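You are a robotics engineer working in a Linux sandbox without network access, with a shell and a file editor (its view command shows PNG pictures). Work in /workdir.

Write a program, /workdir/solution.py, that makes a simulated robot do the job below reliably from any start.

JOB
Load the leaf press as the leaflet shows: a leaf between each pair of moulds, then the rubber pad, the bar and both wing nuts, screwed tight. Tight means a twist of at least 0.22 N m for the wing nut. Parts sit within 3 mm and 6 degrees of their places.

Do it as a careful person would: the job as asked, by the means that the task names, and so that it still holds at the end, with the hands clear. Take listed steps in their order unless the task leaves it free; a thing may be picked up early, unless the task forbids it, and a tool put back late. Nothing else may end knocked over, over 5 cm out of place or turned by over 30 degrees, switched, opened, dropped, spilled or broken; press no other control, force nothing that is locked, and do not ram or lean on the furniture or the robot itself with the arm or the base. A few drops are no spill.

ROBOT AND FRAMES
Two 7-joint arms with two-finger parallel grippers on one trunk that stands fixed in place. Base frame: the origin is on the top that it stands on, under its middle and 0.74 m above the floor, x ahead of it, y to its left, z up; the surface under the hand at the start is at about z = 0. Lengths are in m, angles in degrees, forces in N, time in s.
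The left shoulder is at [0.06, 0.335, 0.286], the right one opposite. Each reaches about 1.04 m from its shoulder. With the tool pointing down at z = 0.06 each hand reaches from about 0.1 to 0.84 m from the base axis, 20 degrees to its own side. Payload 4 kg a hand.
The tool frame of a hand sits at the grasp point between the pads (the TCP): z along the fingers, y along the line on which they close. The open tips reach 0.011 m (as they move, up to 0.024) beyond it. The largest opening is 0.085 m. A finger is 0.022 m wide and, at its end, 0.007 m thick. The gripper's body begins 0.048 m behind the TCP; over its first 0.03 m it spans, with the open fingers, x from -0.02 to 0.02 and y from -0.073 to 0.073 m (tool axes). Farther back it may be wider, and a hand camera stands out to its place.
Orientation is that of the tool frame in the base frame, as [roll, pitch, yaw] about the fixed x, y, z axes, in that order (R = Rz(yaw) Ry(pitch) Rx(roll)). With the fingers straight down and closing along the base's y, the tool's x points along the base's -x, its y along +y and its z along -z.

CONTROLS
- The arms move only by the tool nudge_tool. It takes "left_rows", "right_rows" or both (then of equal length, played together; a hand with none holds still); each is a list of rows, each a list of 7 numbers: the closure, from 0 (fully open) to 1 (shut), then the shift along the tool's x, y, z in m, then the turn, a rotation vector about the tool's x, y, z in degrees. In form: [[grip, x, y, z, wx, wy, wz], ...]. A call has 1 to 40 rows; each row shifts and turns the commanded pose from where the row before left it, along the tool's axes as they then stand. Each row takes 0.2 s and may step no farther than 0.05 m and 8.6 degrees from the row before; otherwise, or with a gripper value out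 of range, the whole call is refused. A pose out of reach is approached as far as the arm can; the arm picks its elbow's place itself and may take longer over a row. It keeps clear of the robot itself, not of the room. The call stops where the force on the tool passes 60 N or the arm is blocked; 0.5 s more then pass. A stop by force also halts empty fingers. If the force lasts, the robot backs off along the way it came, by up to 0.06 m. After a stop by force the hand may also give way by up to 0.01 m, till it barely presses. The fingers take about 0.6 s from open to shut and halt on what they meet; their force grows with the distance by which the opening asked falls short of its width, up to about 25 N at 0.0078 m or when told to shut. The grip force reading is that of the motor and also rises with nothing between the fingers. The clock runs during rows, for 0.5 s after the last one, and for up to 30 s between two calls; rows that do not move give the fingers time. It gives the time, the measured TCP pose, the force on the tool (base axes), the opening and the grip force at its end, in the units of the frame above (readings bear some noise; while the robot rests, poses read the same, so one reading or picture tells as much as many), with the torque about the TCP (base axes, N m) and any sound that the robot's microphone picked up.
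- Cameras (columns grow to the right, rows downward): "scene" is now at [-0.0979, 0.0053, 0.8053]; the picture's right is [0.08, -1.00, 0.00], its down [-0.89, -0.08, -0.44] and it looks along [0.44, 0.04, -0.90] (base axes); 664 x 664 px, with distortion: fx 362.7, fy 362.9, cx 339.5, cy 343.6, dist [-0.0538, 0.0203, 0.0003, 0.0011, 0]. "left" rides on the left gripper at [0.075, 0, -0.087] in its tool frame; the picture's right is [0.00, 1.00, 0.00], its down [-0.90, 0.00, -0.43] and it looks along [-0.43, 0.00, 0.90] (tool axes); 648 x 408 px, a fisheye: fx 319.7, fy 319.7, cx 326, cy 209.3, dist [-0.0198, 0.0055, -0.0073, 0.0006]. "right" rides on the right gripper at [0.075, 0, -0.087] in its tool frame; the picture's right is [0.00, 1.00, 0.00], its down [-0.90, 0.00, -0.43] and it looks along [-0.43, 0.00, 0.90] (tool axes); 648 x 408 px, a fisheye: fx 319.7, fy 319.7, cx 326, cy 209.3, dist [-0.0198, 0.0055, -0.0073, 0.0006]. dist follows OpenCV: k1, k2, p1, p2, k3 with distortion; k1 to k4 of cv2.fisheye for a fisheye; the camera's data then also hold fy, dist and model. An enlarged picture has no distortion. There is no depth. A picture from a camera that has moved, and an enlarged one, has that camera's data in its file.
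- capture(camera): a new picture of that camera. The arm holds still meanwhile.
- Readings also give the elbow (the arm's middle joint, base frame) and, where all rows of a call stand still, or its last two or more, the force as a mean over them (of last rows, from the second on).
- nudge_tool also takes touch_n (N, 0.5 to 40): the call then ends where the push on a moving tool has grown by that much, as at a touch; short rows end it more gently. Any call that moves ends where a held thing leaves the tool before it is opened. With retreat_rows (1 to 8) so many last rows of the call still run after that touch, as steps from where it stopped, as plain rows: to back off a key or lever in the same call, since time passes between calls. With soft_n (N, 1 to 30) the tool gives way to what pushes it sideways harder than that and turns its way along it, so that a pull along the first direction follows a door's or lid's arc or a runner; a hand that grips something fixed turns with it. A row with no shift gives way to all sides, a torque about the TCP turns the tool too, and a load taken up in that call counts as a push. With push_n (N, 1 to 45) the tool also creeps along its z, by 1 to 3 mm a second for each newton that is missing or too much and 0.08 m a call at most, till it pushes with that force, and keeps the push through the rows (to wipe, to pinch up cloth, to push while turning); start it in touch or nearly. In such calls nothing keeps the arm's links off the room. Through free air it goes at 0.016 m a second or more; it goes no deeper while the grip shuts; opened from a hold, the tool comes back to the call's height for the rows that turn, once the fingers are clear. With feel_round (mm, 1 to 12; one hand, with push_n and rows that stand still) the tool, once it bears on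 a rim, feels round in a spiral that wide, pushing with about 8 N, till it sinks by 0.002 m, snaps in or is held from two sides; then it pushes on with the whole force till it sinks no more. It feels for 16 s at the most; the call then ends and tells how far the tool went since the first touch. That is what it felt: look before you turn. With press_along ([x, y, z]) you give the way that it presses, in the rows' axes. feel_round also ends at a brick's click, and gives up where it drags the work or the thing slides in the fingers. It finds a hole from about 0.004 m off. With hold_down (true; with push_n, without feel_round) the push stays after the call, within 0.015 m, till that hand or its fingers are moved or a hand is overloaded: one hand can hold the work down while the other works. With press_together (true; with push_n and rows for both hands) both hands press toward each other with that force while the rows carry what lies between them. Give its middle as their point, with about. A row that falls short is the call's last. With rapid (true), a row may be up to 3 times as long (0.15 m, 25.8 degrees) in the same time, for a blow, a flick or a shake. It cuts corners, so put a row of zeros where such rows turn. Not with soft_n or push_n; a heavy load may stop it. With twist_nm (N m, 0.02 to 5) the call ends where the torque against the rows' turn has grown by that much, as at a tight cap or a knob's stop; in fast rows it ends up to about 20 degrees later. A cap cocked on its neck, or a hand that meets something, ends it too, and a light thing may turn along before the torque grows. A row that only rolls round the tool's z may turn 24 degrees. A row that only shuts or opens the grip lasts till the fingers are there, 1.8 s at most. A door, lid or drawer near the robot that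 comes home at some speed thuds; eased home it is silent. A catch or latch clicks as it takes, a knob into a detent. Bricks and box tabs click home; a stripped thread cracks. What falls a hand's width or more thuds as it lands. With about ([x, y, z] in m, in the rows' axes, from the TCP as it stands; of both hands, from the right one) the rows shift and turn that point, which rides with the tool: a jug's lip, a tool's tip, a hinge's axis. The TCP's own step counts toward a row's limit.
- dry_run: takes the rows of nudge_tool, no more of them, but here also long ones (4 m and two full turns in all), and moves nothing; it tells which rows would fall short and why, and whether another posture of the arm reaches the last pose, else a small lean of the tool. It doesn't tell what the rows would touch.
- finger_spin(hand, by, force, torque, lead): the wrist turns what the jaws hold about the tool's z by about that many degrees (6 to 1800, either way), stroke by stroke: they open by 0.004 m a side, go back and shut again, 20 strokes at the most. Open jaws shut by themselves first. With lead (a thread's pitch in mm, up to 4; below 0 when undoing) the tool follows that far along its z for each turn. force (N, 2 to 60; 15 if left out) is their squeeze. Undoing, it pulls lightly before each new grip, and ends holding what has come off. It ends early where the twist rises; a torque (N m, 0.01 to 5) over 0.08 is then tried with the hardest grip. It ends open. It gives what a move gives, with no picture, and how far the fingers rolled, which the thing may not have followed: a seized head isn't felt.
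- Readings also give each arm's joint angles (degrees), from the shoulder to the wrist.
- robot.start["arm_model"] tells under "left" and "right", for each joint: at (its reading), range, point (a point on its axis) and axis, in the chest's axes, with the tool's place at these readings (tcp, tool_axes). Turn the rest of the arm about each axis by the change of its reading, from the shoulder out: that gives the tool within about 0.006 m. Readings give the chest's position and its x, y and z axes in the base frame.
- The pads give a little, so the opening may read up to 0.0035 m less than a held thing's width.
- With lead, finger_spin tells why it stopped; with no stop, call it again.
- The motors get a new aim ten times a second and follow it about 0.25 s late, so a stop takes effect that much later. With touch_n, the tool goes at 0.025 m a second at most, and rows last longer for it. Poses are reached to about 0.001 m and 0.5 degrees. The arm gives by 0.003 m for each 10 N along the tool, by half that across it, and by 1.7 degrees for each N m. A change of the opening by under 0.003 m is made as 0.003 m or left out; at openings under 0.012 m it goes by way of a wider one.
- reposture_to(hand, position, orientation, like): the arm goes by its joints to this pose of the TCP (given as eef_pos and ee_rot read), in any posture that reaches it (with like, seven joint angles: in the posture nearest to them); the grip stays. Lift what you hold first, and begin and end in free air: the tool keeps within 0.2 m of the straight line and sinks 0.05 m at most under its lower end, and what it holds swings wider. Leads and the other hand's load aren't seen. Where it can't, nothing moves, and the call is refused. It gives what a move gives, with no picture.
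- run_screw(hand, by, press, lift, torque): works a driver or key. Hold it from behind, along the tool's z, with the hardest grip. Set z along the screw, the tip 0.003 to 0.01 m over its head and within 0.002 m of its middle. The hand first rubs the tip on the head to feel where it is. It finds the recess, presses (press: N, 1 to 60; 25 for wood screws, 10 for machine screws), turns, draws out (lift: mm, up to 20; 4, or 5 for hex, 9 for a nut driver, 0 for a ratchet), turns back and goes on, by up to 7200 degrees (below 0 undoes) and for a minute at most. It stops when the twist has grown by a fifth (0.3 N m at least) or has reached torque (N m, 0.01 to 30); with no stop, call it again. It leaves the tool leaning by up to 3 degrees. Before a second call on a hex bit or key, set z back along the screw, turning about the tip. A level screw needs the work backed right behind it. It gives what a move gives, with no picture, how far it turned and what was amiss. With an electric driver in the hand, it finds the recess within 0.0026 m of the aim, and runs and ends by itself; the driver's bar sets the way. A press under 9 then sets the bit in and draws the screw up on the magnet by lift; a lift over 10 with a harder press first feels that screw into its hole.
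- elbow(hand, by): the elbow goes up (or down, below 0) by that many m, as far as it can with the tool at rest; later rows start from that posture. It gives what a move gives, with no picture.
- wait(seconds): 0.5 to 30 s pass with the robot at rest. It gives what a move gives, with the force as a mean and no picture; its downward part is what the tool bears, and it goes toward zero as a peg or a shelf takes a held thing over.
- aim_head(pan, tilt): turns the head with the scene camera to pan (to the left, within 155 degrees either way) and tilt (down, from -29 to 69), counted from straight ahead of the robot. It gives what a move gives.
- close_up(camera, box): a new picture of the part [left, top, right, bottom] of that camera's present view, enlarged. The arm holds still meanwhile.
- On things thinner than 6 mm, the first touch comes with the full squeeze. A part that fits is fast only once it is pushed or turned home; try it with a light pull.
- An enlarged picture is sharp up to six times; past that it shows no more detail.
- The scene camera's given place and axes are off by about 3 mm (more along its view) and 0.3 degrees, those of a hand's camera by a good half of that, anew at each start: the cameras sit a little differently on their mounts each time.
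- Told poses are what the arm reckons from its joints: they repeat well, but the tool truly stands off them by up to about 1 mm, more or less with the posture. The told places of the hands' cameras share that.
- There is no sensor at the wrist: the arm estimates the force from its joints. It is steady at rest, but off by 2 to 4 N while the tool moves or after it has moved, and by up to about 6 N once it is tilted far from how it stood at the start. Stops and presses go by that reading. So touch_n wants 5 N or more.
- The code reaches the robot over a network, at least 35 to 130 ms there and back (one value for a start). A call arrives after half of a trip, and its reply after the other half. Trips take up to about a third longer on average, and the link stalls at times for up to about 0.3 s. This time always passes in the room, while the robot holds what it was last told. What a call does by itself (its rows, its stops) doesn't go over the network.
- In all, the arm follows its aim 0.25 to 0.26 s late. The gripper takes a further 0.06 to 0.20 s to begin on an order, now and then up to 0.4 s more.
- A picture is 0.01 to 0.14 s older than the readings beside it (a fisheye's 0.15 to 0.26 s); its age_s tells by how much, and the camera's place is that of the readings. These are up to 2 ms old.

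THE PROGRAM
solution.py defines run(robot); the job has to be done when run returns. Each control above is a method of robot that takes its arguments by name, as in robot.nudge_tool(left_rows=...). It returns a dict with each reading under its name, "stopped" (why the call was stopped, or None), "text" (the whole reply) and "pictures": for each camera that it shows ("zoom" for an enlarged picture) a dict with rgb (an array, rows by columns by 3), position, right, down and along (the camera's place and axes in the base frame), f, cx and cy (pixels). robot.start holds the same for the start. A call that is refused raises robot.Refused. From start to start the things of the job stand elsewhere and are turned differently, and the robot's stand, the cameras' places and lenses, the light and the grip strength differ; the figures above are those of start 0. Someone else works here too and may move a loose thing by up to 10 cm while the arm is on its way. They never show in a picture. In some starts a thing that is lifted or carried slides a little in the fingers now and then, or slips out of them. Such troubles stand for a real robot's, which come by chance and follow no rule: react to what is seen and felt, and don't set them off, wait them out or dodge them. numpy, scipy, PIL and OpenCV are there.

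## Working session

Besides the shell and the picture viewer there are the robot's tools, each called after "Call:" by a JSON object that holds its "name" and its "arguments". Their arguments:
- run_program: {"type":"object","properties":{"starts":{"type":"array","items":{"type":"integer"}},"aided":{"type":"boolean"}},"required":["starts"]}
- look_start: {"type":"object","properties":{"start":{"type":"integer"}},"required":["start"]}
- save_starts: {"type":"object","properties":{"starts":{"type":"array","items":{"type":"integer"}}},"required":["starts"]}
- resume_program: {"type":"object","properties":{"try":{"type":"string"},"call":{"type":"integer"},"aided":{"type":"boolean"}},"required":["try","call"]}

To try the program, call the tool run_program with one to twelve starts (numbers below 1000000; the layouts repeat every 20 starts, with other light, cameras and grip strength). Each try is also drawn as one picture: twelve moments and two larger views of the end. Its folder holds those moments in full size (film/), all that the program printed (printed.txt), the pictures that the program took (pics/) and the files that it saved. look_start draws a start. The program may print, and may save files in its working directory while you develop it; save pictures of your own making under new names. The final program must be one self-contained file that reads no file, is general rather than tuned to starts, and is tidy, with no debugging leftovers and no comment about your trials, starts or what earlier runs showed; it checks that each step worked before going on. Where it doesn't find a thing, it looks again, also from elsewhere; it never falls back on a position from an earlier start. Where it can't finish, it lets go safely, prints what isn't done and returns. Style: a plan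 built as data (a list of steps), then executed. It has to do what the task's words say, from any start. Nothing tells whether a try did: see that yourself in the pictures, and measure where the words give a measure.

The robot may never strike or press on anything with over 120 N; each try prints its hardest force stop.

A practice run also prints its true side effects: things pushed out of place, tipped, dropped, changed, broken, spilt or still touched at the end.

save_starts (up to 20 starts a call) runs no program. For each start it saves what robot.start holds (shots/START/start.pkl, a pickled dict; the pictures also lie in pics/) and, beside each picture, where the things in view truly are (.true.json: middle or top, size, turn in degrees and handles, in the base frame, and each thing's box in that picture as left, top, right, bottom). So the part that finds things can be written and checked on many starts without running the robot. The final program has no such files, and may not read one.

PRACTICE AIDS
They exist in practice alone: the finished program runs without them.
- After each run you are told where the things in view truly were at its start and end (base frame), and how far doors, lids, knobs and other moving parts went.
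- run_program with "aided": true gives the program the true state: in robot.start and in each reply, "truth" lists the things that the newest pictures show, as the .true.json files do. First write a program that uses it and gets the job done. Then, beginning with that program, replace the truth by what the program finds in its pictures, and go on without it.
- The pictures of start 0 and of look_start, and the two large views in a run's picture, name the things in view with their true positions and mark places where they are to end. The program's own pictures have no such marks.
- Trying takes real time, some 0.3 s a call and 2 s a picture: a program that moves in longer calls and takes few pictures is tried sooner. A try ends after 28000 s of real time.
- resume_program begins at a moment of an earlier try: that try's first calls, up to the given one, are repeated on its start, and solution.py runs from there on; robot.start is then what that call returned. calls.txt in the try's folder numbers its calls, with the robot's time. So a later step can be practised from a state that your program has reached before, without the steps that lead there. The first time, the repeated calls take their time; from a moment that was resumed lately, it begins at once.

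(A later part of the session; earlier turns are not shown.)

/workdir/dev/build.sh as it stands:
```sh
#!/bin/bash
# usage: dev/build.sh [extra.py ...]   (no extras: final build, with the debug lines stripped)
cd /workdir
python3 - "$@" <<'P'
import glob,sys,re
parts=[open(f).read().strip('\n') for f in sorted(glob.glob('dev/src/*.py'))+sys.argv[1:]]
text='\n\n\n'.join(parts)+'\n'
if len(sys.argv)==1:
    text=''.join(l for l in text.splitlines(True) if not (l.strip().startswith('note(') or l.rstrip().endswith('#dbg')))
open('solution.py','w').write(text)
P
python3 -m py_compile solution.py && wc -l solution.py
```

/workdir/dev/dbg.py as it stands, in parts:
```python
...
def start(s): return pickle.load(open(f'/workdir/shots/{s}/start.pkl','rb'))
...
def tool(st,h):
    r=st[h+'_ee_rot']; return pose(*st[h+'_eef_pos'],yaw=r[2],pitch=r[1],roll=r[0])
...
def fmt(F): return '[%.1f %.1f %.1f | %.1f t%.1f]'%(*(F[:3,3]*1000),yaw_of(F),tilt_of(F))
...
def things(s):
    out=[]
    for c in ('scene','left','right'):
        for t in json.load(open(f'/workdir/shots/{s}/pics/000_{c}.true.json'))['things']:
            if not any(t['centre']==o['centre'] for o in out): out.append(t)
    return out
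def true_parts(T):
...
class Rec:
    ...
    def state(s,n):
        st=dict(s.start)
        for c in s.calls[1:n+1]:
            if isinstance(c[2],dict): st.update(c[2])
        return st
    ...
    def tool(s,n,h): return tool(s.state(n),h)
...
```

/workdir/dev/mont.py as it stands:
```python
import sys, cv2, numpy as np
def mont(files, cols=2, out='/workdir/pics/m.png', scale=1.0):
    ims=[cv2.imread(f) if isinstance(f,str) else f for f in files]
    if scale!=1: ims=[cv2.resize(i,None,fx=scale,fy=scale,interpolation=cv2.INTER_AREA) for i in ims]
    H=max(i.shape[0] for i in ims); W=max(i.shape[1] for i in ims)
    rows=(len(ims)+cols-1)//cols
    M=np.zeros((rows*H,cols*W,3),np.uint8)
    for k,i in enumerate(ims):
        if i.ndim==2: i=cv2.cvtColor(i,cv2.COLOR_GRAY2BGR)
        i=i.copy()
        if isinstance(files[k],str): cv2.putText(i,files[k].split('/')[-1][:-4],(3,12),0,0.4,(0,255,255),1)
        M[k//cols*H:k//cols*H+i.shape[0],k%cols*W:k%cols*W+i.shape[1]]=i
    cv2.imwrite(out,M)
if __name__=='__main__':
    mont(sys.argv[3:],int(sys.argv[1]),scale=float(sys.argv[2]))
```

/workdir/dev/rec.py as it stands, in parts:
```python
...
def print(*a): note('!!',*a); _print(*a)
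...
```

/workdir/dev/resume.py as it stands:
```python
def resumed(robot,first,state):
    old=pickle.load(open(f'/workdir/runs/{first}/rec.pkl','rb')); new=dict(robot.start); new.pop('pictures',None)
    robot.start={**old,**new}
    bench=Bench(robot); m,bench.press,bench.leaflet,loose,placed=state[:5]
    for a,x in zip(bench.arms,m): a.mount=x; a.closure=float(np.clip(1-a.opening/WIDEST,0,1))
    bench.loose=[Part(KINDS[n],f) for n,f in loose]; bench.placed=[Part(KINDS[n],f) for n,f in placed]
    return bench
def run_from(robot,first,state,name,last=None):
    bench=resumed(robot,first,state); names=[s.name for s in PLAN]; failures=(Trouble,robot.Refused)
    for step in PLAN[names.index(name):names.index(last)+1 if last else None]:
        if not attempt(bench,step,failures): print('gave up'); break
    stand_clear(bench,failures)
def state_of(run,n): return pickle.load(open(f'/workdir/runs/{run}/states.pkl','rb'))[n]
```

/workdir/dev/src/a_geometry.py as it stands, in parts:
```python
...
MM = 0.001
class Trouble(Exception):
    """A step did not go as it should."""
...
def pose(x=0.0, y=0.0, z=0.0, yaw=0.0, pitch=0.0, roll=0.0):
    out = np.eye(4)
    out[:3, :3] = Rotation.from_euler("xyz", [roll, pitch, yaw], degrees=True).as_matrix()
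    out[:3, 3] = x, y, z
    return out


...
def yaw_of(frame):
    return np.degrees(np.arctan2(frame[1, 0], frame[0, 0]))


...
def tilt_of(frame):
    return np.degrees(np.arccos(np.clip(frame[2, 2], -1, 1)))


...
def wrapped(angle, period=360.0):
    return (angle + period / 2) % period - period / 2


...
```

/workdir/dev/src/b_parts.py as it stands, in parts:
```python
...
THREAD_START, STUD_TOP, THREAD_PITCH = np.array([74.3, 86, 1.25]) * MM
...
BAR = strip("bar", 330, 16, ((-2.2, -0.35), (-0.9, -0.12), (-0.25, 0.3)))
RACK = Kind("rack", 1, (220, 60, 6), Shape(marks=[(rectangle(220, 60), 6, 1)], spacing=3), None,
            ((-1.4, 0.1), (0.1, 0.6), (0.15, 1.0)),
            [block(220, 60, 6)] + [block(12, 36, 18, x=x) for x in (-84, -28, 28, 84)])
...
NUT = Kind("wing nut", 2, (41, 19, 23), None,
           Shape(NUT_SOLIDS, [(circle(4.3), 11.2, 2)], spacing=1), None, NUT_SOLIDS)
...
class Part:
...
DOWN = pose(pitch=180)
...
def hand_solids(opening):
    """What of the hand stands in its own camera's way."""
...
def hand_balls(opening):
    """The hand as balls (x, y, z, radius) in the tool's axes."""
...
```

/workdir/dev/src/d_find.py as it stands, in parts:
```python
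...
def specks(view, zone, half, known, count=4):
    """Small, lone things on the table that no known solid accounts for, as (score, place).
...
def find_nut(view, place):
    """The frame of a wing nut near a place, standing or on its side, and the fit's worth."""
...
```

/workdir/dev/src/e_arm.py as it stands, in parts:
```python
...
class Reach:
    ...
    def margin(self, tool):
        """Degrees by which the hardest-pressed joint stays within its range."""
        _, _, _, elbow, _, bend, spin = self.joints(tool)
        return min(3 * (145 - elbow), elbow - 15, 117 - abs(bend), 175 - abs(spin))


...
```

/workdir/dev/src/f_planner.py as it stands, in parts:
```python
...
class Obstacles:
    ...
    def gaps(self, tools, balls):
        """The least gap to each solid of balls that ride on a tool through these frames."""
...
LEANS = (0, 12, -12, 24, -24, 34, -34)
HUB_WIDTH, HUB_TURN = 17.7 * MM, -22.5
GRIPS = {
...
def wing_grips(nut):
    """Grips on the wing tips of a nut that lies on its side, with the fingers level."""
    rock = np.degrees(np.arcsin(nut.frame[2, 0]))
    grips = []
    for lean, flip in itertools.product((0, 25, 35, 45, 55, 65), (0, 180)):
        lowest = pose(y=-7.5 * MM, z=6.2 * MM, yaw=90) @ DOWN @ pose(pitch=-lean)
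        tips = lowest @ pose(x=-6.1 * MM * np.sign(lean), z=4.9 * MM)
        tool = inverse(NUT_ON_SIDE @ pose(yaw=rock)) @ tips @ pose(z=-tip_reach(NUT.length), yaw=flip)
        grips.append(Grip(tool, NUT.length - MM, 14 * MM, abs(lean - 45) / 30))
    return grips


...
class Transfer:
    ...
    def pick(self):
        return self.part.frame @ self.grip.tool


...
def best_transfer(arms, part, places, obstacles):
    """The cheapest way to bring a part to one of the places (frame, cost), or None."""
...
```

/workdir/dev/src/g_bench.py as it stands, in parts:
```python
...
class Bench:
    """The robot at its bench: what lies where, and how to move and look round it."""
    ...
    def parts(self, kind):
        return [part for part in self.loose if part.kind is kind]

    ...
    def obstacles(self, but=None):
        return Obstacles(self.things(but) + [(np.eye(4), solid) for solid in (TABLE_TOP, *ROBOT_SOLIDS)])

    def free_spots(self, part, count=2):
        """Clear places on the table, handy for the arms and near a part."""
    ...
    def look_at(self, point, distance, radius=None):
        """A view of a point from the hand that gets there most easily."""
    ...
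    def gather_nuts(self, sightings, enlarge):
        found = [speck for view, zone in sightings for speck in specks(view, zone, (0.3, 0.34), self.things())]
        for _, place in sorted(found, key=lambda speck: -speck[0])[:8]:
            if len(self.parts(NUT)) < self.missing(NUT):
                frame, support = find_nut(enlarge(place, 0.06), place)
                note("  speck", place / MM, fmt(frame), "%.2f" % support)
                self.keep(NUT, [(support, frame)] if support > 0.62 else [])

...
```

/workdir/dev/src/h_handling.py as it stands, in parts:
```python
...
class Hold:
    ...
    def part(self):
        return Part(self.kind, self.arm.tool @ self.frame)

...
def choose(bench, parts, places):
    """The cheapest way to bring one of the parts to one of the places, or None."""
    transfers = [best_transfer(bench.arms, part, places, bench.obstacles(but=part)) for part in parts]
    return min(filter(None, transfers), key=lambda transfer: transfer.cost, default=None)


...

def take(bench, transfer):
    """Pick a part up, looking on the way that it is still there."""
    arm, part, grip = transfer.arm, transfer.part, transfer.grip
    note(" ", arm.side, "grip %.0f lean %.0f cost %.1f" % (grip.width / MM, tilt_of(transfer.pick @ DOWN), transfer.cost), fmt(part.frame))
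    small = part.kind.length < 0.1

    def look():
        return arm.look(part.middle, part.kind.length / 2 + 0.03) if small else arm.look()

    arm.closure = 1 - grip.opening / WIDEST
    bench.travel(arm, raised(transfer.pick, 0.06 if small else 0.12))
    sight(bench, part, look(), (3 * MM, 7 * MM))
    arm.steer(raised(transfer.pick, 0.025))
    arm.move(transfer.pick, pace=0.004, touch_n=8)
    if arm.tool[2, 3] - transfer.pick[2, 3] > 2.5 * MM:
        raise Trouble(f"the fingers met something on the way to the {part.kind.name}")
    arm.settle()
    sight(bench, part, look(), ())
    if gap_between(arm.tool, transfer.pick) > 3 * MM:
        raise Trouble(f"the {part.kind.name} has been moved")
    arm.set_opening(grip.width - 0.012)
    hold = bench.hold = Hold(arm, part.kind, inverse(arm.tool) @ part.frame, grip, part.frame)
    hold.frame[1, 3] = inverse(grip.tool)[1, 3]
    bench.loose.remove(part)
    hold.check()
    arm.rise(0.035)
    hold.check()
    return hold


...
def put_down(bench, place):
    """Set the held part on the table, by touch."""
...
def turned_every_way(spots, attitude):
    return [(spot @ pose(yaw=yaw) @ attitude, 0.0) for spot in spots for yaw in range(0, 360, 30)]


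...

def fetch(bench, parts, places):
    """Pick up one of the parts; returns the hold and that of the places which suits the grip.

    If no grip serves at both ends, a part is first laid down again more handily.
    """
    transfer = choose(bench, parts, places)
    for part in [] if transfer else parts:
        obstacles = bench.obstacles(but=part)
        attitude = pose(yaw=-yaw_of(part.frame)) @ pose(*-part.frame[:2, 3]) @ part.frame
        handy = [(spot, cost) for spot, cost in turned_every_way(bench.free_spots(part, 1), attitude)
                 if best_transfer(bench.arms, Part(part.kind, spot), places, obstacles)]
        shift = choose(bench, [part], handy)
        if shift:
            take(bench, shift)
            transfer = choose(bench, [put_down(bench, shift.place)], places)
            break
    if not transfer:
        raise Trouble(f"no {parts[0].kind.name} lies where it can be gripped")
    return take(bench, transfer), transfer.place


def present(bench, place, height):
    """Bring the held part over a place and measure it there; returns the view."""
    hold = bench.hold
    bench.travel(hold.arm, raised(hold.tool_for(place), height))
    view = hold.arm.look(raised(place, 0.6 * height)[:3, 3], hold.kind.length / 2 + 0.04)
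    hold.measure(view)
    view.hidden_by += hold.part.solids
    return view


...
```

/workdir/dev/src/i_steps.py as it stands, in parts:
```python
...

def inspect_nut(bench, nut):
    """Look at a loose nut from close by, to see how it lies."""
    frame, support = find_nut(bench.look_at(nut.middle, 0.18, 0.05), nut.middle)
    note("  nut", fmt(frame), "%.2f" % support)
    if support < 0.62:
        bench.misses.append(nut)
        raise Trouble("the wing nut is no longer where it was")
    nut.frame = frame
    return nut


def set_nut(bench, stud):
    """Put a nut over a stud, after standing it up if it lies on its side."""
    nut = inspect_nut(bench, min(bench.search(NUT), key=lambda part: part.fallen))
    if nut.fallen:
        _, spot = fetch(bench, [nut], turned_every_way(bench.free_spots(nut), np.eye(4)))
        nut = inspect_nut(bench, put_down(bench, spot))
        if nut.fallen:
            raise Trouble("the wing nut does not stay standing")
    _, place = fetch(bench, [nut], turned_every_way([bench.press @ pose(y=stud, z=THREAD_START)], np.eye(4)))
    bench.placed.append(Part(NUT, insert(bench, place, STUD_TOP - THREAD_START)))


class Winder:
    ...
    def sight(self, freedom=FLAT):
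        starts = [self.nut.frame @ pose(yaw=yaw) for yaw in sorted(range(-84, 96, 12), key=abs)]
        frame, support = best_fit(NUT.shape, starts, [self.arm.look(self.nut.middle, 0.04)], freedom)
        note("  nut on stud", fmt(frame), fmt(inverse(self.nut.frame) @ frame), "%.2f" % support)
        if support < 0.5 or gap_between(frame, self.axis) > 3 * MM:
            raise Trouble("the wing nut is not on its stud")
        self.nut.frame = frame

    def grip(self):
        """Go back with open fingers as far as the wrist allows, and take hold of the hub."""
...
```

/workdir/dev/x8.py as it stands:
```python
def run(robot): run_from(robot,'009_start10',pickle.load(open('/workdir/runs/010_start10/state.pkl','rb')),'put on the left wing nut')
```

```bash
cd /workdir; cat > /tmp/b2.py <<'E'
exec(open('/workdir/dev/dbg.py').read())
PR=pickle.load(open('/workdir/dev/press.pkl','rb'))
class Rb: start=start(10)
b=Bench(Rb)
for s in (5,10,14,16,17,18,19):
    b.press,b.leaflet=PR[s]; P=true_parts(things(s)); b.loose=[p for p in P if p.kind in (NUT,RACK)]
    b.placed=[Part(BAR,b.press@pose(z=0.051,yaw=90))]
    for n in b.parts(NUT):
        if not n.fallen: continue
        ob=b.obstacles(but=n); arm=b.arms[1]
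        d=n.frame[:3,2]; az=np.degrees(np.arctan2(*(n.middle-arm.reach.shoulder)[1::-1]))
        print(s,fmt(n.frame),'d rel az %.0f'%wrapped(np.degrees(np.arctan2(d[1],d[0]))-az),'leaflet',fmt(b.leaflet))
        print('   ',' '.join('%d%s:%.0f/%.0f'%(round(tilt_of(n.frame@g.tool@DOWN)),'ab'[i%2],arm.reach.margin(n.frame@g.tool),ob.gaps([n.frame@g.tool],hand_balls(g.opening)).min()/MM) for i,g in enumerate(wing_grips(n))))
E
python3 /tmp/b2.py
```

```text
5 [519.8 -364.8 9.5 | 104.0 t90.0] d rel az 18 leaflet [549.9 -76.0 0.0 | -0.4 t0.0]
    0a:81/3 0b:13/3 25a:41/-11 25b:6/-0 35a:25/-27 35b:6/-27 45a:7/-70 45b:7/-70 55a:-20/-85 55b:-20/-85 65a:-26/-92 65b:-26/-92
10 [470.6 -240.7 9.5 | -57.0 t90.0] d rel az -159 leaflet [544.3 3.9 0.0 | 0.1 t0.0]
    0a:17/3 0b:90/3 25a:-12/2 25b:22/2 35a:-0/2 35b:-0/2 45a:-16/2 45b:-16/2 55a:-22/-9 55b:-22/2 65a:-15/-33 65b:-15/2
14 [519.0 -291.6 9.5 | -73.0 t90.0] d rel az -168 leaflet [545.9 127.3 0.0 | -0.5 t0.0]
    0a:8/3 0b:86/3 25a:-16/2 25b:39/2 35a:-3/2 35b:13/2 45a:-7/2 45b:-7/2 55a:-18/-9 55b:-18/2 65a:-15/-33 65b:-15/2
16 [443.5 -238.3 9.5 | -66.0 t90.0] d rel az -169 leaflet [564.6 -103.6 0.0 | -0.1 t0.0]
    0a:6/3 0b:75/3 25a:-4/2 25b:2/2 35a:-24/-0 35b:-24/-0 45a:-45/-9 45b:-45/-9 55a:-53/-9 55b:-53/-8 65a:-41/-33 65b:-41/-7
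17 [470.4 -208.5 9.5 | 177.0 t90.0] d rel az 69 leaflet [505.1 62.6 0.0 | -0.1 t0.0]
    0a:86/3 0b:63/3 25a:63/2 25b:31/2 35a:53/2 35b:25/2 45a:42/-3 45b:22/-3 55a:31/-9 55b:21/-8 65a:21/-33 65b:20/-14
17 [552.7 -212.0 9.5 | 134.0 t90.0] d rel az 30 leaflet [505.1 62.6 0.0 | -0.1 t0.0]
    0a:75/-27 0b:24/0 25a:36/-53 25b:15/-52 35a:19/-58 35b:15/-58 45a:-5/-88 45b:-5/-88 55a:-18/-91 55b:-18/-91 65a:-24/-84 65b:-24/-84
18 [398.9 -449.6 9.5 | -108.0 t90.0] d rel az -179 leaflet [568.4 -34.8 0.0 | 0.7 t0.0]
    0a:-4/3 0b:55/3 25a:-19/2 25b:-19/2 35a:-50/2 35b:-50/2 45a:-77/2 45b:-77/2 55a:-84/-22 55b:-84/-22 65a:-59/-51 65b:-59/-51
19 [502.8 -367.4 9.5 | 174.0 t90.0] d rel az 87 leaflet [549.3 -34.1 0.0 | -0.2 t0.0]
    0a:85/3 0b:81/3 25a:71/2 25b:38/2 35a:62/2 35b:30/2 45a:53/2 45b:24/2 55a:43/-9 55b:20/2 65a:33/-33 65b:18/2
19 [434.7 -506.1 9.5 | -111.0 t90.0] d rel az -176 leaflet [549.3 -34.1 0.0 | -0.2 t0.0]
    0a:-1/3 0b:86/3 25a:-5/2 25b:11/2 35a:-17/2 35b:-17/2 45a:-39/2 45b:-39/2 55a:-49/-9 55b:-49/2 65a:-41/-33 65b:-41/2
```

```bash
cd /workdir; python3 - <<'E'
p='dev/src/h_handling.py'; s=open(p).read()
old=s[s.index('def fetch('):s.index('def present(')]
new='''def handier(bench, part, places):
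    """A transfer that lays a part down where it can be taken to one of the places with ease."""
    obstacles = bench.obstacles(but=part)
    attitude = pose(yaw=-yaw_of(part.frame)) @ pose(*-part.frame[:2, 3]) @ part.frame
    onward = [best_transfer(bench.arms, Part(part.kind, spot), places, obstacles)
              for spot, _ in turned_every_way(bench.free_spots(part, 1), attitude)]
    return choose(bench, [part], [(leg.part.frame, leg.cost) for leg in onward if leg and leg.cost < AWKWARD])


def fetch(bench, parts, places):
    """Pick up one of the parts; returns the hold and that of the places which suits the grip.

    If no grip serves well at both ends, a part is first laid down again more handily.
    """
    transfer = choose(bench, parts, places)
    if not transfer or transfer.cost > AWKWARD:
        shift = next(filter(None, (handier(bench, part, places) for part in parts)), None)
        if shift and (not transfer or shift.cost < transfer.cost):
            take(bench, shift)
            transfer = choose(bench, [inspect(bench, put_down(bench, shift.place))], places)
    if not transfer:
        raise Trouble(f"no {parts[0].kind.name} lies where it can be gripped")
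    return take(bench, transfer), transfer.place


'''
s=s.replace(old,new)
old=s[s.index('def take('):s.index('    """Pick a part up')]
s=s.replace(old,'''def inspect(bench, part):
    """Look at a loose part from close by, to see how it lies."""
    view = bench.look_at(part.middle, 0.15 + part.kind.length / 2, 0.03 + part.kind.length / 2)
    if part.kind is NUT:
        part.frame = find_nut(view, part.middle)[0]
    sight(bench, part, view, () if part.kind is NUT else (3 * MM, 7 * MM))
    return part


'''+old)
open(p,'w').write(s)
p='dev/src/i_steps.py'; s=open(p).read()
old=s[s.index('def inspect_nut'):s.index('def set_nut')]
s=s.replace(old,'').replace('inspect_nut(','inspect(')
open(p,'w').write(s)
p='dev/src/f_planner.py'; s=open(p).read()
s=s.replace('''HUB_WIDTH, HUB_TURN''','''AWKWARD = 12
HUB_WIDTH, HUB_TURN''')
open(p,'w').write(s)
p='dev/src/g_bench.py'; s=open(p).read()
s=s.replace('''        found = [speck for view, zone in sightings for speck in specks(view, zone, (0.3, 0.34), self.things())]
''','''        known = self.things() + [(arm.tool, solid) for arm in self.arms for solid in hand_solids(arm.opening)]
        found = [speck for view, zone in sightings for speck in specks(view, zone, (0.3, 0.34), known)]
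''')
open(p,'w').write(s)
E
cat > /tmp/b.py <<'E'
exec(open('/workdir/dev/dbg.py').read())
PR=pickle.load(open('/workdir/dev/press.pkl','rb'))
class Rb: start=start(10)
b=Bench(Rb)
for s in range(20):
    b.press,b.leaflet=PR[s]; P=true_parts(things(s)); b.loose=[p for p in P if p.kind in (NUT,RACK)]
    b.placed=[Part(BAR,b.press@pose(z=0.051,yaw=90))]
    for n in b.parts(NUT):
        t0=time.time()
        places=turned_every_way(b.free_spots(n),np.eye(4)) if n.fallen else turned_every_way([b.press@pose(y=0.148,z=THREAD_START)],np.eye(4))
        t=choose(b,[n],places); d=lambda t: None if t is None else (t.arm.side,'%.1f'%t.cost,'lean %.0f'%tilt_of(t.pick@DOWN),fmt(t.place))
        if n.fallen or t is None or t.cost>3: print(s,fmt(n.frame),d(t),d(handier(b,n,places)) if t is None or t.cost>AWKWARD else '','%.1fs'%(time.time()-t0))
E
python3 /tmp/b.py
```

```text
0 [429.9 -353.4 9.5 | 61.0 t90.0] ('right', '3.8', 'lean 45', '[390.0 -360.0 0.0 | -30.0 t0.0]')  0.2s
2 [333.5 -299.8 9.5 | 94.0 t90.0] ('right', '3.5', 'lean 45', '[360.0 -270.0 0.0 | -150.0 t0.0]')  0.1s
3 [419.6 -464.5 9.5 | 2.0 t90.0] ('right', '2.3', 'lean 45', '[390.0 -450.0 0.0 | 0.0 t0.0]')  0.3s
5 [519.8 -364.8 9.5 | 104.0 t90.0] None ('right', '5.9', 'lean 0', '[390.0 -360.0 9.5 | 0.0 t90.0]') 2.3s
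7 [511.1 -295.9 9.5 | -45.0 t90.0] ('right', '1.1', 'lean 45', '[390.0 -390.0 0.0 | 150.0 t0.0]')  0.1s
10 [470.6 -240.7 9.5 | -57.0 t90.0] ('left', '42.3', 'lean 25', '[390.0 -270.0 0.0 | 60.0 t0.0]') ('right', '5.8', 'lean 0', '[390.0 -240.0 9.5 | 30.0 t90.0]') 2.8s
11 [419.0 -366.5 9.5 | -180.0 t90.0] ('right', '2.9', 'lean 45', '[390.0 -390.0 0.0 | -30.0 t0.0]')  0.3s
12 [549.4 -250.6 9.5 | -83.0 t90.0] ('right', '4.2', 'lean 45', '[390.0 -270.0 0.0 | 180.0 t0.0]')  0.3s
14 [519.0 -291.6 9.5 | -73.0 t90.0] None ('right', '5.9', 'lean 0', '[390.0 -300.0 9.5 | 0.0 t90.0]') 2.5s
15 [572.3 -226.0 9.5 | -116.0 t90.0] ('right', '1.0', 'lean 45', '[390.0 -330.0 0.0 | -150.0 t0.0]')  0.1s
16 [443.5 -238.3 9.5 | -66.0 t90.0] ('left', '39.2', 'lean 25', '[360.0 -360.0 0.0 | 60.0 t0.0]') ('right', '6.4', 'lean 0', '[360.0 -360.0 9.5 | 30.0 t90.0]') 2.2s
17 [470.4 -208.5 9.5 | 177.0 t90.0] ('right', '4.4', 'lean 25', '[390.0 -270.0 0.0 | -150.0 t0.0]')  0.3s
17 [552.7 -212.0 9.5 | 134.0 t90.0] None None 2.3s
18 [398.9 -449.6 9.5 | -108.0 t90.0] ('left', '127.1', 'lean 45', '[390.0 -450.0 0.0 | 0.0 t0.0]') ('right', '5.7', 'lean 0', '[390.0 -450.0 9.5 | -0.0 t90.0]') 2.3s
19 [502.8 -367.4 9.5 | 174.0 t90.0] ('right', '1.7', 'lean 45', '[390.0 -360.0 0.0 | 150.0 t0.0]')  0.3s
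19 [434.7 -506.1 9.5 | -111.0 t90.0] None ('right', '5.7', 'lean 0', '[390.0 -450.0 9.5 | 0.0 t90.0]') 2.4s
```

```bash
cd /workdir; sed -i 's/itertools.product((0, 25, 35, 45, 55, 65), (0, 180))/itertools.product((-25, -12, 0, 12, 25, 35, 45, 55, 65), (0, 180))/' dev/src/f_planner.py; python3 /tmp/b.py | grep '^17'; dev/build.sh dev/resume.py dev/x8.py dev/rec.py
```

```text
17 [470.4 -208.5 9.5 | 177.0 t90.0] ('right', '4.4', 'lean 25', '[390.0 -270.0 0.0 | -150.0 t0.0]')  0.4s
17 [552.7 -212.0 9.5 | 134.0 t90.0] None ('right', '7.5', 'lean 25', '[390.0 -300.0 9.5 | -0.0 t90.0]') 3.9s
1669 solution.py
```

Call:
{"name": "resume_program", "arguments": {"try": "010_start10", "call": 390}}

```text
start 10: the program ran to its end; ended at 1389 s after 391 calls; force stops 0; side effects: none; picture: runs/016_start10/film.png
truly, at the start (base frame, m): lower mould middle [0.256, 0.266, 0.011], turned -41.0 degrees; leaf blank middle [0.478, 0.403, 0.019], turned -97.0 degrees; upper mould middle [0.276, -0.211, 0.006], turned -118.0 degrees; lower mould middle [0.17, 0.364, 0.011], turned -89.0 degrees; leaf blank middle [0.471, 0.348, 0.019], turned -97.0 degrees; upper mould middle [0.263, -0.345, 0.006], turned -115.0 degrees; lower mould middle [0.358, 0.258, 0.011], turned -87.0 degrees; leaf blank middle [0.463, 0.292, 0.019], turned -97.0 degrees; upper mould middle [0.38, -0.226, 0.006], turned -86.0 degrees; lower mould middle [0.346, 0.369, 0.011], turned -77.0 degrees; leaf blank middle [0.456, 0.236, 0.019], turned -97.0 degrees; upper mould middle [0.347, -0.357, 0.006], turned 1.0 degrees; rubber pad middle [0.186, 0.024, 0.005], turned -71.0 degrees; press bar middle [0.46, -0.02, 0.008], turned -81.0 degrees; wing nut middle [0.461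, -0.247, 0.01], turned -57.0 degrees; wing nut middle [0.542, -0.303, 0.012], turned 3.0 degrees
truly, at the end (base frame, m): lower mould middle [0.337, 0.057, 0.027], turned -90.0 degrees; upper mould middle [0.337, 0.057, 0.036], turned 90.0 degrees; lower mould middle [0.339, -0.008, 0.027], turned 90.0 degrees; upper mould middle [0.339, -0.008, 0.036], turned -90.0 degrees; lower mould middle [0.337, 0.124, 0.027], turned -90.0 degrees; upper mould middle [0.337, 0.124, 0.036], turned 90.0 degrees; lower mould middle [0.338, -0.075, 0.027], turned -91.0 degrees; upper mould middle [0.338, -0.075, 0.036], turned 89.0 degrees; rubber pad middle [0.338, 0.023, 0.046], turned 90.0 degrees; press bar middle [0.338, 0.024, 0.059], turned -90.0 degrees; wing nut middle [0.338, -0.124, 0.078], turned 0.0 degrees; wing nut middle [0.338, 0.172, 0.078], turned 62.0 degrees; leaf rest middle [0.467, 0.32, 0.009], turned -97.0 degrees; green stock box middle [0.648, 0.474, 0.029], turned -88.0 degrees; leaflet middle [0.633, 0.0, 0.133], turned -89.0 degrees
run down the left wing nut: the fingers do not close on the nut's hub
run down the left wing nut: the fingers do not close on the nut's hub
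run down the right wing nut: the fingers do not close on the nut's hub
run down the right wing nut: the fingers do not close on the nut's hub
```

```bash
cd /workdir; cut -c1-200 runs/016_start10/log.txt
```

```text
  0 put on the left wing nut
  3   sighted [-0.0 -0.0 0.0 | -0.0 t0.0] 0.88
  3   right grip 18 lean 0 cost 0.9 [541.5 -302.8 0.0 | -177.4 t0.0]
  6   sighted [0.3 0.3 0.0 | 0.3 t0.0] 0.94
 12   sighted [0.1 -0.0 0.0 | 0.2 t0.0] 0.90
 18   in hand [-0.1 0.3 0.3 | -0.5 t0.7] [ 0.68 -0.2  -0.46] 0.89 [-0.3 0.1 0.5 | -0.4 t0.0] 0.88
 24   lowered False [ 0.22 -0.09  0.89] [-3.1, -2.1, 7.7]
 27 run down the left wing nut
 34   nut on stud [337.5 172.5 74.3 | -0.1 t0.0] [-0.5 0.3 0.0 | -0.1 t0.0] 0.92
 39   turned 97 False [338.1 171.6 96.7 | -119.5 t179.6] [0.3, -2.2, 6.5] [0.08, 0.49, 0.07] 0.0177
 42   turned 180 False [337.4 171.5 93.6 | -119.4 t179.7] [0.0, -3.8, 3.9] [0.13, 0.35, 0.13] 0.0177
 45   turned 180 False [336.9 170.5 93.8 | -119.7 t179.9] [-2.2, -6.9, 2.8] [-0.02, 0.16, 0.08] 0.0177
 48   turned 179 False [336.3 168.9 94.1 | -119.7 t179.6] [-5.9, -15.8, 1.4] [-0.21, 0.41, 0.05] 0.0177
 50 !! run down the left wing nut: the fingers do not close on the nut's hub
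 67   speck [ 451.8  -239.43   10.  ] [467.4 -239.3 9.5 | -56.8 t90.0] 0.84
 67   rack [468.9 321.3 0.0 | 82.8 t0.0]
 67   wing nut [467.4 -239.3 9.5 | -56.8 t90.0]
 67 run down the left wing nut
 70   nut on stud [337.5 171.4 72.1 | 151.8 t0.0] [-1.0 -0.2 0.0 | 69.0 t0.0] 0.94
 80   turned 69 False [338.2 172.3 97.0 | -119.7 t179.7] [3.7, 1.5, 1.0] [0.0, 0.12, -0.04] 0.0177
 83   turned 181 False [338.7 173.4 95.5 | -120.0 t179.7] [2.1, 5.4, -0.1] [0.14, 0.03, 0.04] 0.0177
 86   turned 180 False [339.4 174.5 95.7 | -119.0 t179.3] [8.0, 15.0, -0.1] [0.17, -0.06, 0.01] 0.0177
 88 !! run down the left wing nut: the fingers do not close on the nut's hub
105   speck [ 451.8  -239.43   10.  ] [467.4 -239.3 9.5 | -56.8 t90.0] 0.84
105   rack [469.5 321.4 0.0 | 82.8 t0.0]
105   wing nut [467.4 -239.3 9.5 | -56.8 t90.0]
105 run down the left wing nut
108   nut on stud [337.5 171.4 70.6 | 103.4 t0.0] [-0.0 0.1 0.0 | 19.9 t0.0] 0.93
116   turned 201 False [338.5 172.5 95.9 | -120.1 t179.9] [1.0, 2.8, 0.4] [0.19, -0.19, 0.08] 0.0177
119   turned 180 False [339.0 173.8 96.0 | -119.3 t179.7] [4.2, 10.0, 0.8] [0.42, 0.05, 0.04] 0.0177
122   turned 180 False [338.1 172.4 95.9 | -119.6 t179.7] [5.0, 11.8, 0.5] [0.34, -0.09, 0.11] 0.0177
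125   turned 180 False [337.9 172.0 95.9 | -119.5 t179.9] [4.1, 11.2, -0.3] [0.43, 0.04, 0.13] 0.0177
129 put on the right wing nut
138   sighted [-0.0 0.0 -0.0 | -0.0 t0.0] 0.93
138   right grip 40 lean 12 cost 5.9 [470.2 -239.8 9.5 | -57.3 t90.0]
141   sighted [0.6 0.0 0.5 | 0.0 t0.3] 0.94
148   sighted [-0.1 0.0 0.5 | -0.0 t0.1] 0.97
158   put down [ 0.41  0.48 -0.2 ]
164   sighted [-0.0 0.0 0.0 | 0.0 t0.0] 0.90
164   right grip 40 lean 45 cost 2.8 [386.9 -268.2 9.5 | 1.2 t90.0]
167   sighted [-0.2 0.1 0.8 | 0.0 t0.1] 0.90
172   sighted [0.1 -0.0 -0.7 | 0.0 t0.4] 0.92
179   put down [ 0.24 -0.45 -0.37]
185   sighted [0.0 -0.0 0.0 | 0.0 t0.0] 0.88
185   right grip 18 lean 0 cost 0.9 [389.9 -239.1 0.0 | -119.0 t0.0]
188   sighted [1.0 -0.0 0.0 | 0.3 t0.0] 0.92
193   sighted [0.2 0.0 0.0 | -0.0 t0.0] 0.91
199   in hand [-0.3 0.2 0.4 | -0.4 t0.5] [ 0.44  0.23 -0.43] 0.96 [-0.2 0.1 0.3 | -0.4 t0.0] 0.96
201   lowered True [0.55 0.06 0.61] [-0.6, 0.1, 1.6]
204 run down the right wing nut
207   nut on stud [338.3 -123.9 74.3 | 0.3 t0.0] [0.5 0.0 0.0 | 0.3 t0.0] 0.94
213   turned 211 False [338.0 -123.5 95.5 | -53.7 t179.9] [-2.2, -0.6, 3.8] [0.22, -0.3, 0.12] 0.0177
216   turned 180 False [337.5 -123.5 94.5 | -53.5 t179.9] [-5.4, 2.5, 3.4] [-0.01, -0.39, 0.15] 0.0177
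219   turned 180 False [337.3 -122.9 94.4 | -53.6 t179.7] [-7.5, 4.6, 0.8] [0.11, -0.26, 0.15] 0.0177
222   turned 180 False [336.4 -121.7 95.6 | -52.9 t179.6] [-10.1, 7.2, 0.4] [0.24, -0.38, 0.19] 0.0177
225   turned 181 False [336.4 -121.9 95.2 | -53.2 t180.0] [-13.3, 11.8, 1.1] [0.22, -0.24, 0.23] 0.0177
227 !! run down the right wing nut: the fingers do not close on the nut's hub
243   rack [469.4 321.9 0.0 | 82.8 t0.0]
243 run down the right wing nut
246   nut on stud [338.4 -124.1 71.1 | -163.9 t0.0] [-0.2 0.2 0.0 | 46.8 t0.0] 0.92
252   turned 47 False [338.3 -124.5 96.5 | -54.0 t179.8] [-2.3, 0.8, 1.1] [0.09, -0.24, 0.18] 0.0177
255   turned 180 False [337.6 -123.3 95.7 | -53.6 t179.8] [-5.1, 2.4, 1.7] [0.12, -0.2, 0.16] 0.0177
258   turned 180 False [337.3 -122.7 95.7 | -53.4 t179.9] [-7.6, 4.7, 0.8] [0.35, 0.09, 0.23] 0.0177
261   turned 180 False [336.5 -121.8 95.0 | -52.8 t179.7] [-10.8, 9.3, 0.6] [0.28, -0.38, 0.14] 0.0177
263 !! run down the right wing nut: the fingers do not close on the nut's hub
279   rack [469.3 321.8 0.0 | 82.8 t0.0]
279 run down the right wing nut
282   nut on stud [338.4 -124.1 69.0 | 175.1 t0.0] [-0.0 -0.1 0.0 | 25.4 t0.0] 0.86
292   turned 206 False [337.6 -123.4 95.8 | -53.6 t179.5] [-5.8, 0.7, 3.1] [0.17, -0.19, 0.15] 0.0177
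296 tighten the left wing nut
305   nut on stud [337.5 171.7 68.0 | 83.5 t0.0] [0.3 -0.0 0.0 | 0.5 t0.0] 0.88
310   turned 30 False [337.2 171.6 97.0 | 30.9 t179.8] [1.1, 1.4, 1.0] [-0.11, 0.26, 0.09] 0.0177
311   turned 30 False [337.1 172.0 96.8 | 1.0 t179.7] [0.4, 3.0, 2.1] [0.18, 0.02, 0.06] 0.0177
312   turned 30 False [337.2 172.4 96.7 | -29.1 t179.6] [1.3, 3.9, 1.1] [0.05, 0.32, 0.14] 0.0177
313   turned 31 False [337.6 172.7 96.6 | -59.4 t179.9] [1.9, 4.0, 0.7] [0.09, 0.18, 0.12] 0.0177
314   turned 30 False [338.0 172.7 96.5 | -89.4 t179.7] [2.7, 4.4, 1.0] [0.19, 0.09, 0.03] 0.0177
315   turned 30 False [338.5 172.4 96.7 | -119.2 t179.6] [2.2, 3.3, 0.1] [0.05, 0.03, 0.07] 0.0177
318   turned 30 False [335.7 171.3 96.5 | 30.6 t179.6] [0.0, 1.5, 1.1] [0.15, 0.14, -0.06] 0.0177
319   turned 30 False [335.6 172.1 96.5 | 0.6 t179.4] [-2.0, 2.7, -0.5] [0.18, 0.16, 0.05] 0.0177
320   turned 30 False [335.9 173.2 96.4 | -29.3 t179.5] [1.0, 8.0, 0.4] [0.24, 0.27, 0.04] 0.0177
321   turned 31 False [336.7 174.1 96.2 | -59.7 t179.7] [1.3, 7.5, 0.4] [0.25, 0.22, 0.08] 0.0177
322   turned 29 False [337.8 174.2 96.1 | -89.4 t179.6] [2.8, 9.2, -0.6] [0.26, 0.16, 0.17] 0.0177
323   turned 30 False [338.7 173.9 96.1 | -119.5 t179.9] [4.7, 7.2, 1.4] [0.19, 0.14, 0.12] 0.0177
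326   turned 30 False [333.7 169.9 97.8 | 29.7 t179.4] [-1.3, 3.4, 1.8] [0.17, 0.36, 0.18] 0.0177
327   turned 30 False [333.2 172.2 97.7 | 0.0 t179.3] [-2.6, 8.8, 2.6] [0.31, 0.4, 0.01] 0.0177
328   turned 30 False [333.7 174.2 97.4 | -29.8 t179.2] [-1.6, 12.6, 2.9] [0.54, 0.33, 0.07] 0.0177
329   turned 30 False [335.7 175.4 97.1 | -60.0 t179.5] [2.2, 14.1, 2.2] [0.48, 0.18, 0.17] 0.0177
330   turned 30 False [337.7 174.3 96.9 | -89.8 t179.6] [3.0, 13.6, 1.3] [0.27, 0.09, 0.02] 0.0177
331   turned 30 False [338.5 173.5 96.6 | -120.0 t179.7] [5.6, 10.1, 0.8] [0.37, 0.18, 0.05] 0.018
334   turned 29 False [331.2 167.0 97.6 | 31.0 t178.9] [-4.1, -0.5, 1.4] [0.66, 0.39, 0.36] 0.0208
338   nut on stud [337.2 172.4 66.5 | -118.1 t0.0] [-0.4 -0.7 -0.0 | 8.4 t0.0] 0.87
338 tighten the right wing nut
347   nut on stud [338.6 -124.1 68.3 | 149.8 t0.0] [-0.2 -0.1 0.0 | 0.9 t0.0] 0.80
352   turned 30 False [338.0 -124.5 97.2 | 97.7 t179.6] [-3.2, -2.7, 1.1] [0.14, -0.12, 0.23] 0.0177
353   turned 30 False [337.7 -124.5 97.0 | 67.5 t179.6] [-3.2, -2.7, 0.4] [-0.07, -0.17, 0.17] 0.0177
354   turned 30 False [337.7 -124.2 96.8 | 37.4 t179.6] [-3.0, -2.2, 1.3] [0.22, -0.14, 0.32] 0.0177
355   turned 30 False [337.6 -123.9 96.7 | 7.4 t179.7] [-4.2, -0.8, 1.2] [0.12, -0.22, 0.22] 0.0177
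356   turned 30 False [337.7 -123.7 96.6 | -22.9 t179.6] [-3.5, -1.3, 1.6] [0.29, -0.14, 0.29] 0.018
357   turned 30 False [337.8 -123.4 96.5 | -53.1 t179.8] [-3.4, -1.7, 0.6] [0.2, -0.24, 0.26] 0.018
360   turned 30 False [338.2 -125.2 96.9 | 96.7 t179.8] [-1.5, -3.0, 1.4] [0.11, 0.11, 0.3] 0.018
361   turned 30 False [337.4 -125.2 96.8 | 66.9 t179.6] [-5.6, -2.0, 1.5] [0.15, -0.09, 0.34] 0.018
362   turned 30 False [337.0 -124.6 96.8 | 37.1 t179.9] [-6.9, 0.0, 0.2] [0.2, -0.2, 0.29] 0.018
363   turned 30 False [337.0 -124.1 96.4 | 7.1 t179.6] [-6.3, 1.2, 1.3] [0.12, -0.13, 0.3] 0.018
364   turned 30 False [337.4 -123.6 96.3 | -23.0 t179.5] [-7.3, 1.2, 1.0] [0.1, -0.3, 0.29] 0.0183
365   turned 31 False [337.6 -123.4 96.3 | -53.1 t180.0] [-5.0, 0.6, 0.0] [0.23, -0.26, 0.38] 0.0183
368   turned 30 False [338.7 -126.6 97.3 | 96.6 t179.8] [-6.6, -2.5, -0.1] [0.24, -0.01, 0.35] 0.018
369   turned 30 False [337.1 -126.2 97.0 | 66.8 t179.6] [-7.8, -2.3, 0.1] [0.34, -0.01, 0.37] 0.018
370   turned 30 False [336.1 -125.2 96.8 | 36.6 t179.5] [-9.6, 0.2, 1.3] [0.11, -0.24, 0.35] 0.018
371   turned 30 False [337.1 -124.3 96.7 | 6.8 t179.4] [-8.4, 1.9, 0.7] [0.2, -0.08, 0.47] 0.0189
372   turned 30 False [337.3 -123.9 96.7 | -23.0 t179.5] [-6.1, 3.2, 0.3] [0.01, -0.07, 0.46] 0.0189
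373   turned 12 True [337.6 -123.8 96.6 | -34.3 t179.9] [0.8, -0.8, 0.1] [0.18, -0.25, 0.75] 0.0195
376   turned 2 True [338.1 -124.0 96.9 | 143.7 t179.8] [-2.0, -0.7, 1.6] [0.13, -0.38, 0.67] 0.0208
380   nut on stud [338.4 -123.9 67.0 | 0.2 t0.0] [-0.3 0.1 0.5 | 14.0 t0.0] 0.84
```

```bash
cd /workdir; cat > /tmp/calls.py <<'E'
exec(open('/workdir/dev/dbg.py').read())
R=Rec(sys.argv[1]); a,b=int(sys.argv[2]),int(sys.argv[3])
for i in range(a,min(b+1,len(R.calls))):
    n,k,o=R.calls[i]
    if isinstance(o,str): print(i,n,'REFUSED',o[:150]); continue
    h='left' if 'left_rows' in k or k.get('hand')=='left' or k.get('camera')=='left' else 'right' if 'right_rows' in k or k.get('hand')=='right' or k.get('camera')=='right' else h if 'h' in dir() else 'left'
    st=R.state(i); extra=''
    if n=='nudge_tool':
        T=R.tool(i-1,h)
        for r in k[h+'_rows']:
            S=np.eye(4); S[:3,3]=r[1:4]; S[:3,:3]=Rotation.from_rotvec(r[4:],degrees=True).as_matrix(); T=T@S
        extra='n%d g%.2f aim %s %s'%(len(k[h+'_rows']),r[0],fmt(T@DOWN),{x:y for x,y in k.items() if 'rows' not in x and x!='press_along'})
    print(i,n[:7],h[0],fmt(tool(st,h)@DOWN),'o%.1f'%(st[h+'_opening']*1e3),'gf%.0f'%st[h+'_grip_force'],st[h+'_ft_force'],extra,(o.get('stopped') or '')[:60])
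E
python3 /tmp/calls.py 016_start10 315 335
```

```text
315 nudge_t l [338.5 172.4 96.7 | 60.8 t0.4] o17.7 gf22 [2.2, 3.3, 0.1] n4 g0.94 aim [338.0 172.7 96.4 | 60.5 t0.3] {'twist_nm': 0.5} 
316 nudge_t l [336.5 170.1 96.5 | -119.3 t0.4] o49.9 gf0 [-0.3, 0.1, 1.0] n10 g0.41 aim [337.5 171.7 96.6 | -119.2 t0.0] {} 
317 nudge_t l [336.6 170.3 96.4 | -119.3 t0.4] o17.7 gf21 [0.3, -0.1, 0.6] n2 g0.94 aim [336.5 170.1 96.5 | -119.3 t0.4] {} 
318 nudge_t l [335.7 171.3 96.5 | -149.4 t0.4] o17.7 gf22 [0.0, 1.5, 1.1] n4 g0.94 aim [336.6 170.3 96.3 | -149.4 t0.4] {'twist_nm': 0.5} 
319 nudge_t l [335.6 172.1 96.5 | -179.4 t0.6] o17.7 gf22 [-2.0, 2.7, -0.5] n4 g0.94 aim [335.7 171.3 96.4 | -179.5 t0.4] {'twist_nm': 0.5} 
320 nudge_t l [335.9 173.2 96.4 | 150.7 t0.5] o17.7 gf22 [1.0, 8.0, 0.4] n4 g0.94 aim [335.6 172.1 96.4 | 150.5 t0.6] {'twist_nm': 0.5} 
321 nudge_t l [336.7 174.1 96.2 | 120.3 t0.3] o17.7 gf22 [1.3, 7.5, 0.4] n4 g0.94 aim [335.9 173.2 96.3 | 120.6 t0.5] {'twist_nm': 0.5} 
322 nudge_t l [337.8 174.2 96.1 | 90.6 t0.4] o17.7 gf22 [2.8, 9.2, -0.6] n4 g0.94 aim [336.7 174.1 96.1 | 90.2 t0.3] {'twist_nm': 0.5} 
323 nudge_t l [338.7 173.9 96.1 | 60.5 t0.1] o17.7 gf21 [4.7, 7.2, 1.4] n4 g0.94 aim [337.8 174.2 96.0 | 60.5 t0.4] {'twist_nm': 0.5} 
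324 nudge_t l [335.2 168.3 96.8 | -119.9 t0.4] o49.9 gf0 [0.9, 1.1, 0.3] n10 g0.41 aim [337.5 171.7 96.6 | -119.5 t0.0] {} 
325 nudge_t l [335.3 168.4 97.9 | -119.9 t0.5] o17.7 gf22 [1.7, -0.8, 0.4] n2 g0.94 aim [335.2 168.3 96.8 | -119.9 t0.4] {} 
326 nudge_t l [333.7 169.9 97.8 | -150.3 t0.6] o17.7 gf22 [-1.3, 3.4, 1.8] n4 g0.94 aim [335.3 168.4 97.8 | -149.9 t0.5] {'twist_nm': 0.5} 
327 nudge_t l [333.2 172.2 97.7 | -180.0 t0.7] o17.7 gf22 [-2.6, 8.8, 2.6] n4 g0.94 aim [333.7 169.9 97.7 | 179.7 t0.6] {'twist_nm': 0.5} 
328 nudge_t l [333.7 174.2 97.4 | 150.2 t0.8] o17.7 gf22 [-1.6, 12.6, 2.9] n4 g0.94 aim [333.2 172.2 97.6 | 150.0 t0.7] {'twist_nm': 0.5} 
329 nudge_t l [335.7 175.4 97.1 | 120.0 t0.5] o17.7 gf22 [2.2, 14.1, 2.2] n4 g0.94 aim [333.7 174.2 97.3 | 120.2 t0.8] {'twist_nm': 0.5} 
330 nudge_t l [337.7 174.3 96.9 | 90.2 t0.4] o17.7 gf22 [3.0, 13.6, 1.3] n4 g0.94 aim [335.7 175.4 97.0 | 90.0 t0.5] {'twist_nm': 0.5} 
331 nudge_t l [338.5 173.5 96.6 | 60.0 t0.3] o18.0 gf22 [5.6, 10.1, 0.8] n4 g0.94 aim [337.7 174.3 96.8 | 60.2 t0.4] {'twist_nm': 0.5} 
332 nudge_t l [333.9 166.0 97.6 | -120.3 t0.8] o49.9 gf0 [-1.0, 0.9, 0.6] n10 g0.41 aim [337.5 171.7 96.6 | -120.0 t0.0] {} 
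333 nudge_t l [333.4 165.7 97.7 | -120.3 t0.9] o18.0 gf22 [0.4, -1.5, 1.1] n2 g0.94 aim [333.9 166.0 97.6 | -120.3 t0.8] {} 
334 nudge_t l [331.2 167.0 97.6 | -149.0 t1.1] o20.8 gf21 [-4.1, -0.5, 1.4] n4 g0.94 aim [333.4 165.7 97.6 | -150.2 t0.9] {'twist_nm': 0.5} 
335 nudge_t l [331.0 167.0 97.5 | -148.9 t1.2] o50.5 gf0 [0.2, 0.1, 0.9] n2 g0.41 aim [331.2 167.0 97.6 | -149.0 t1.1] {} 
```

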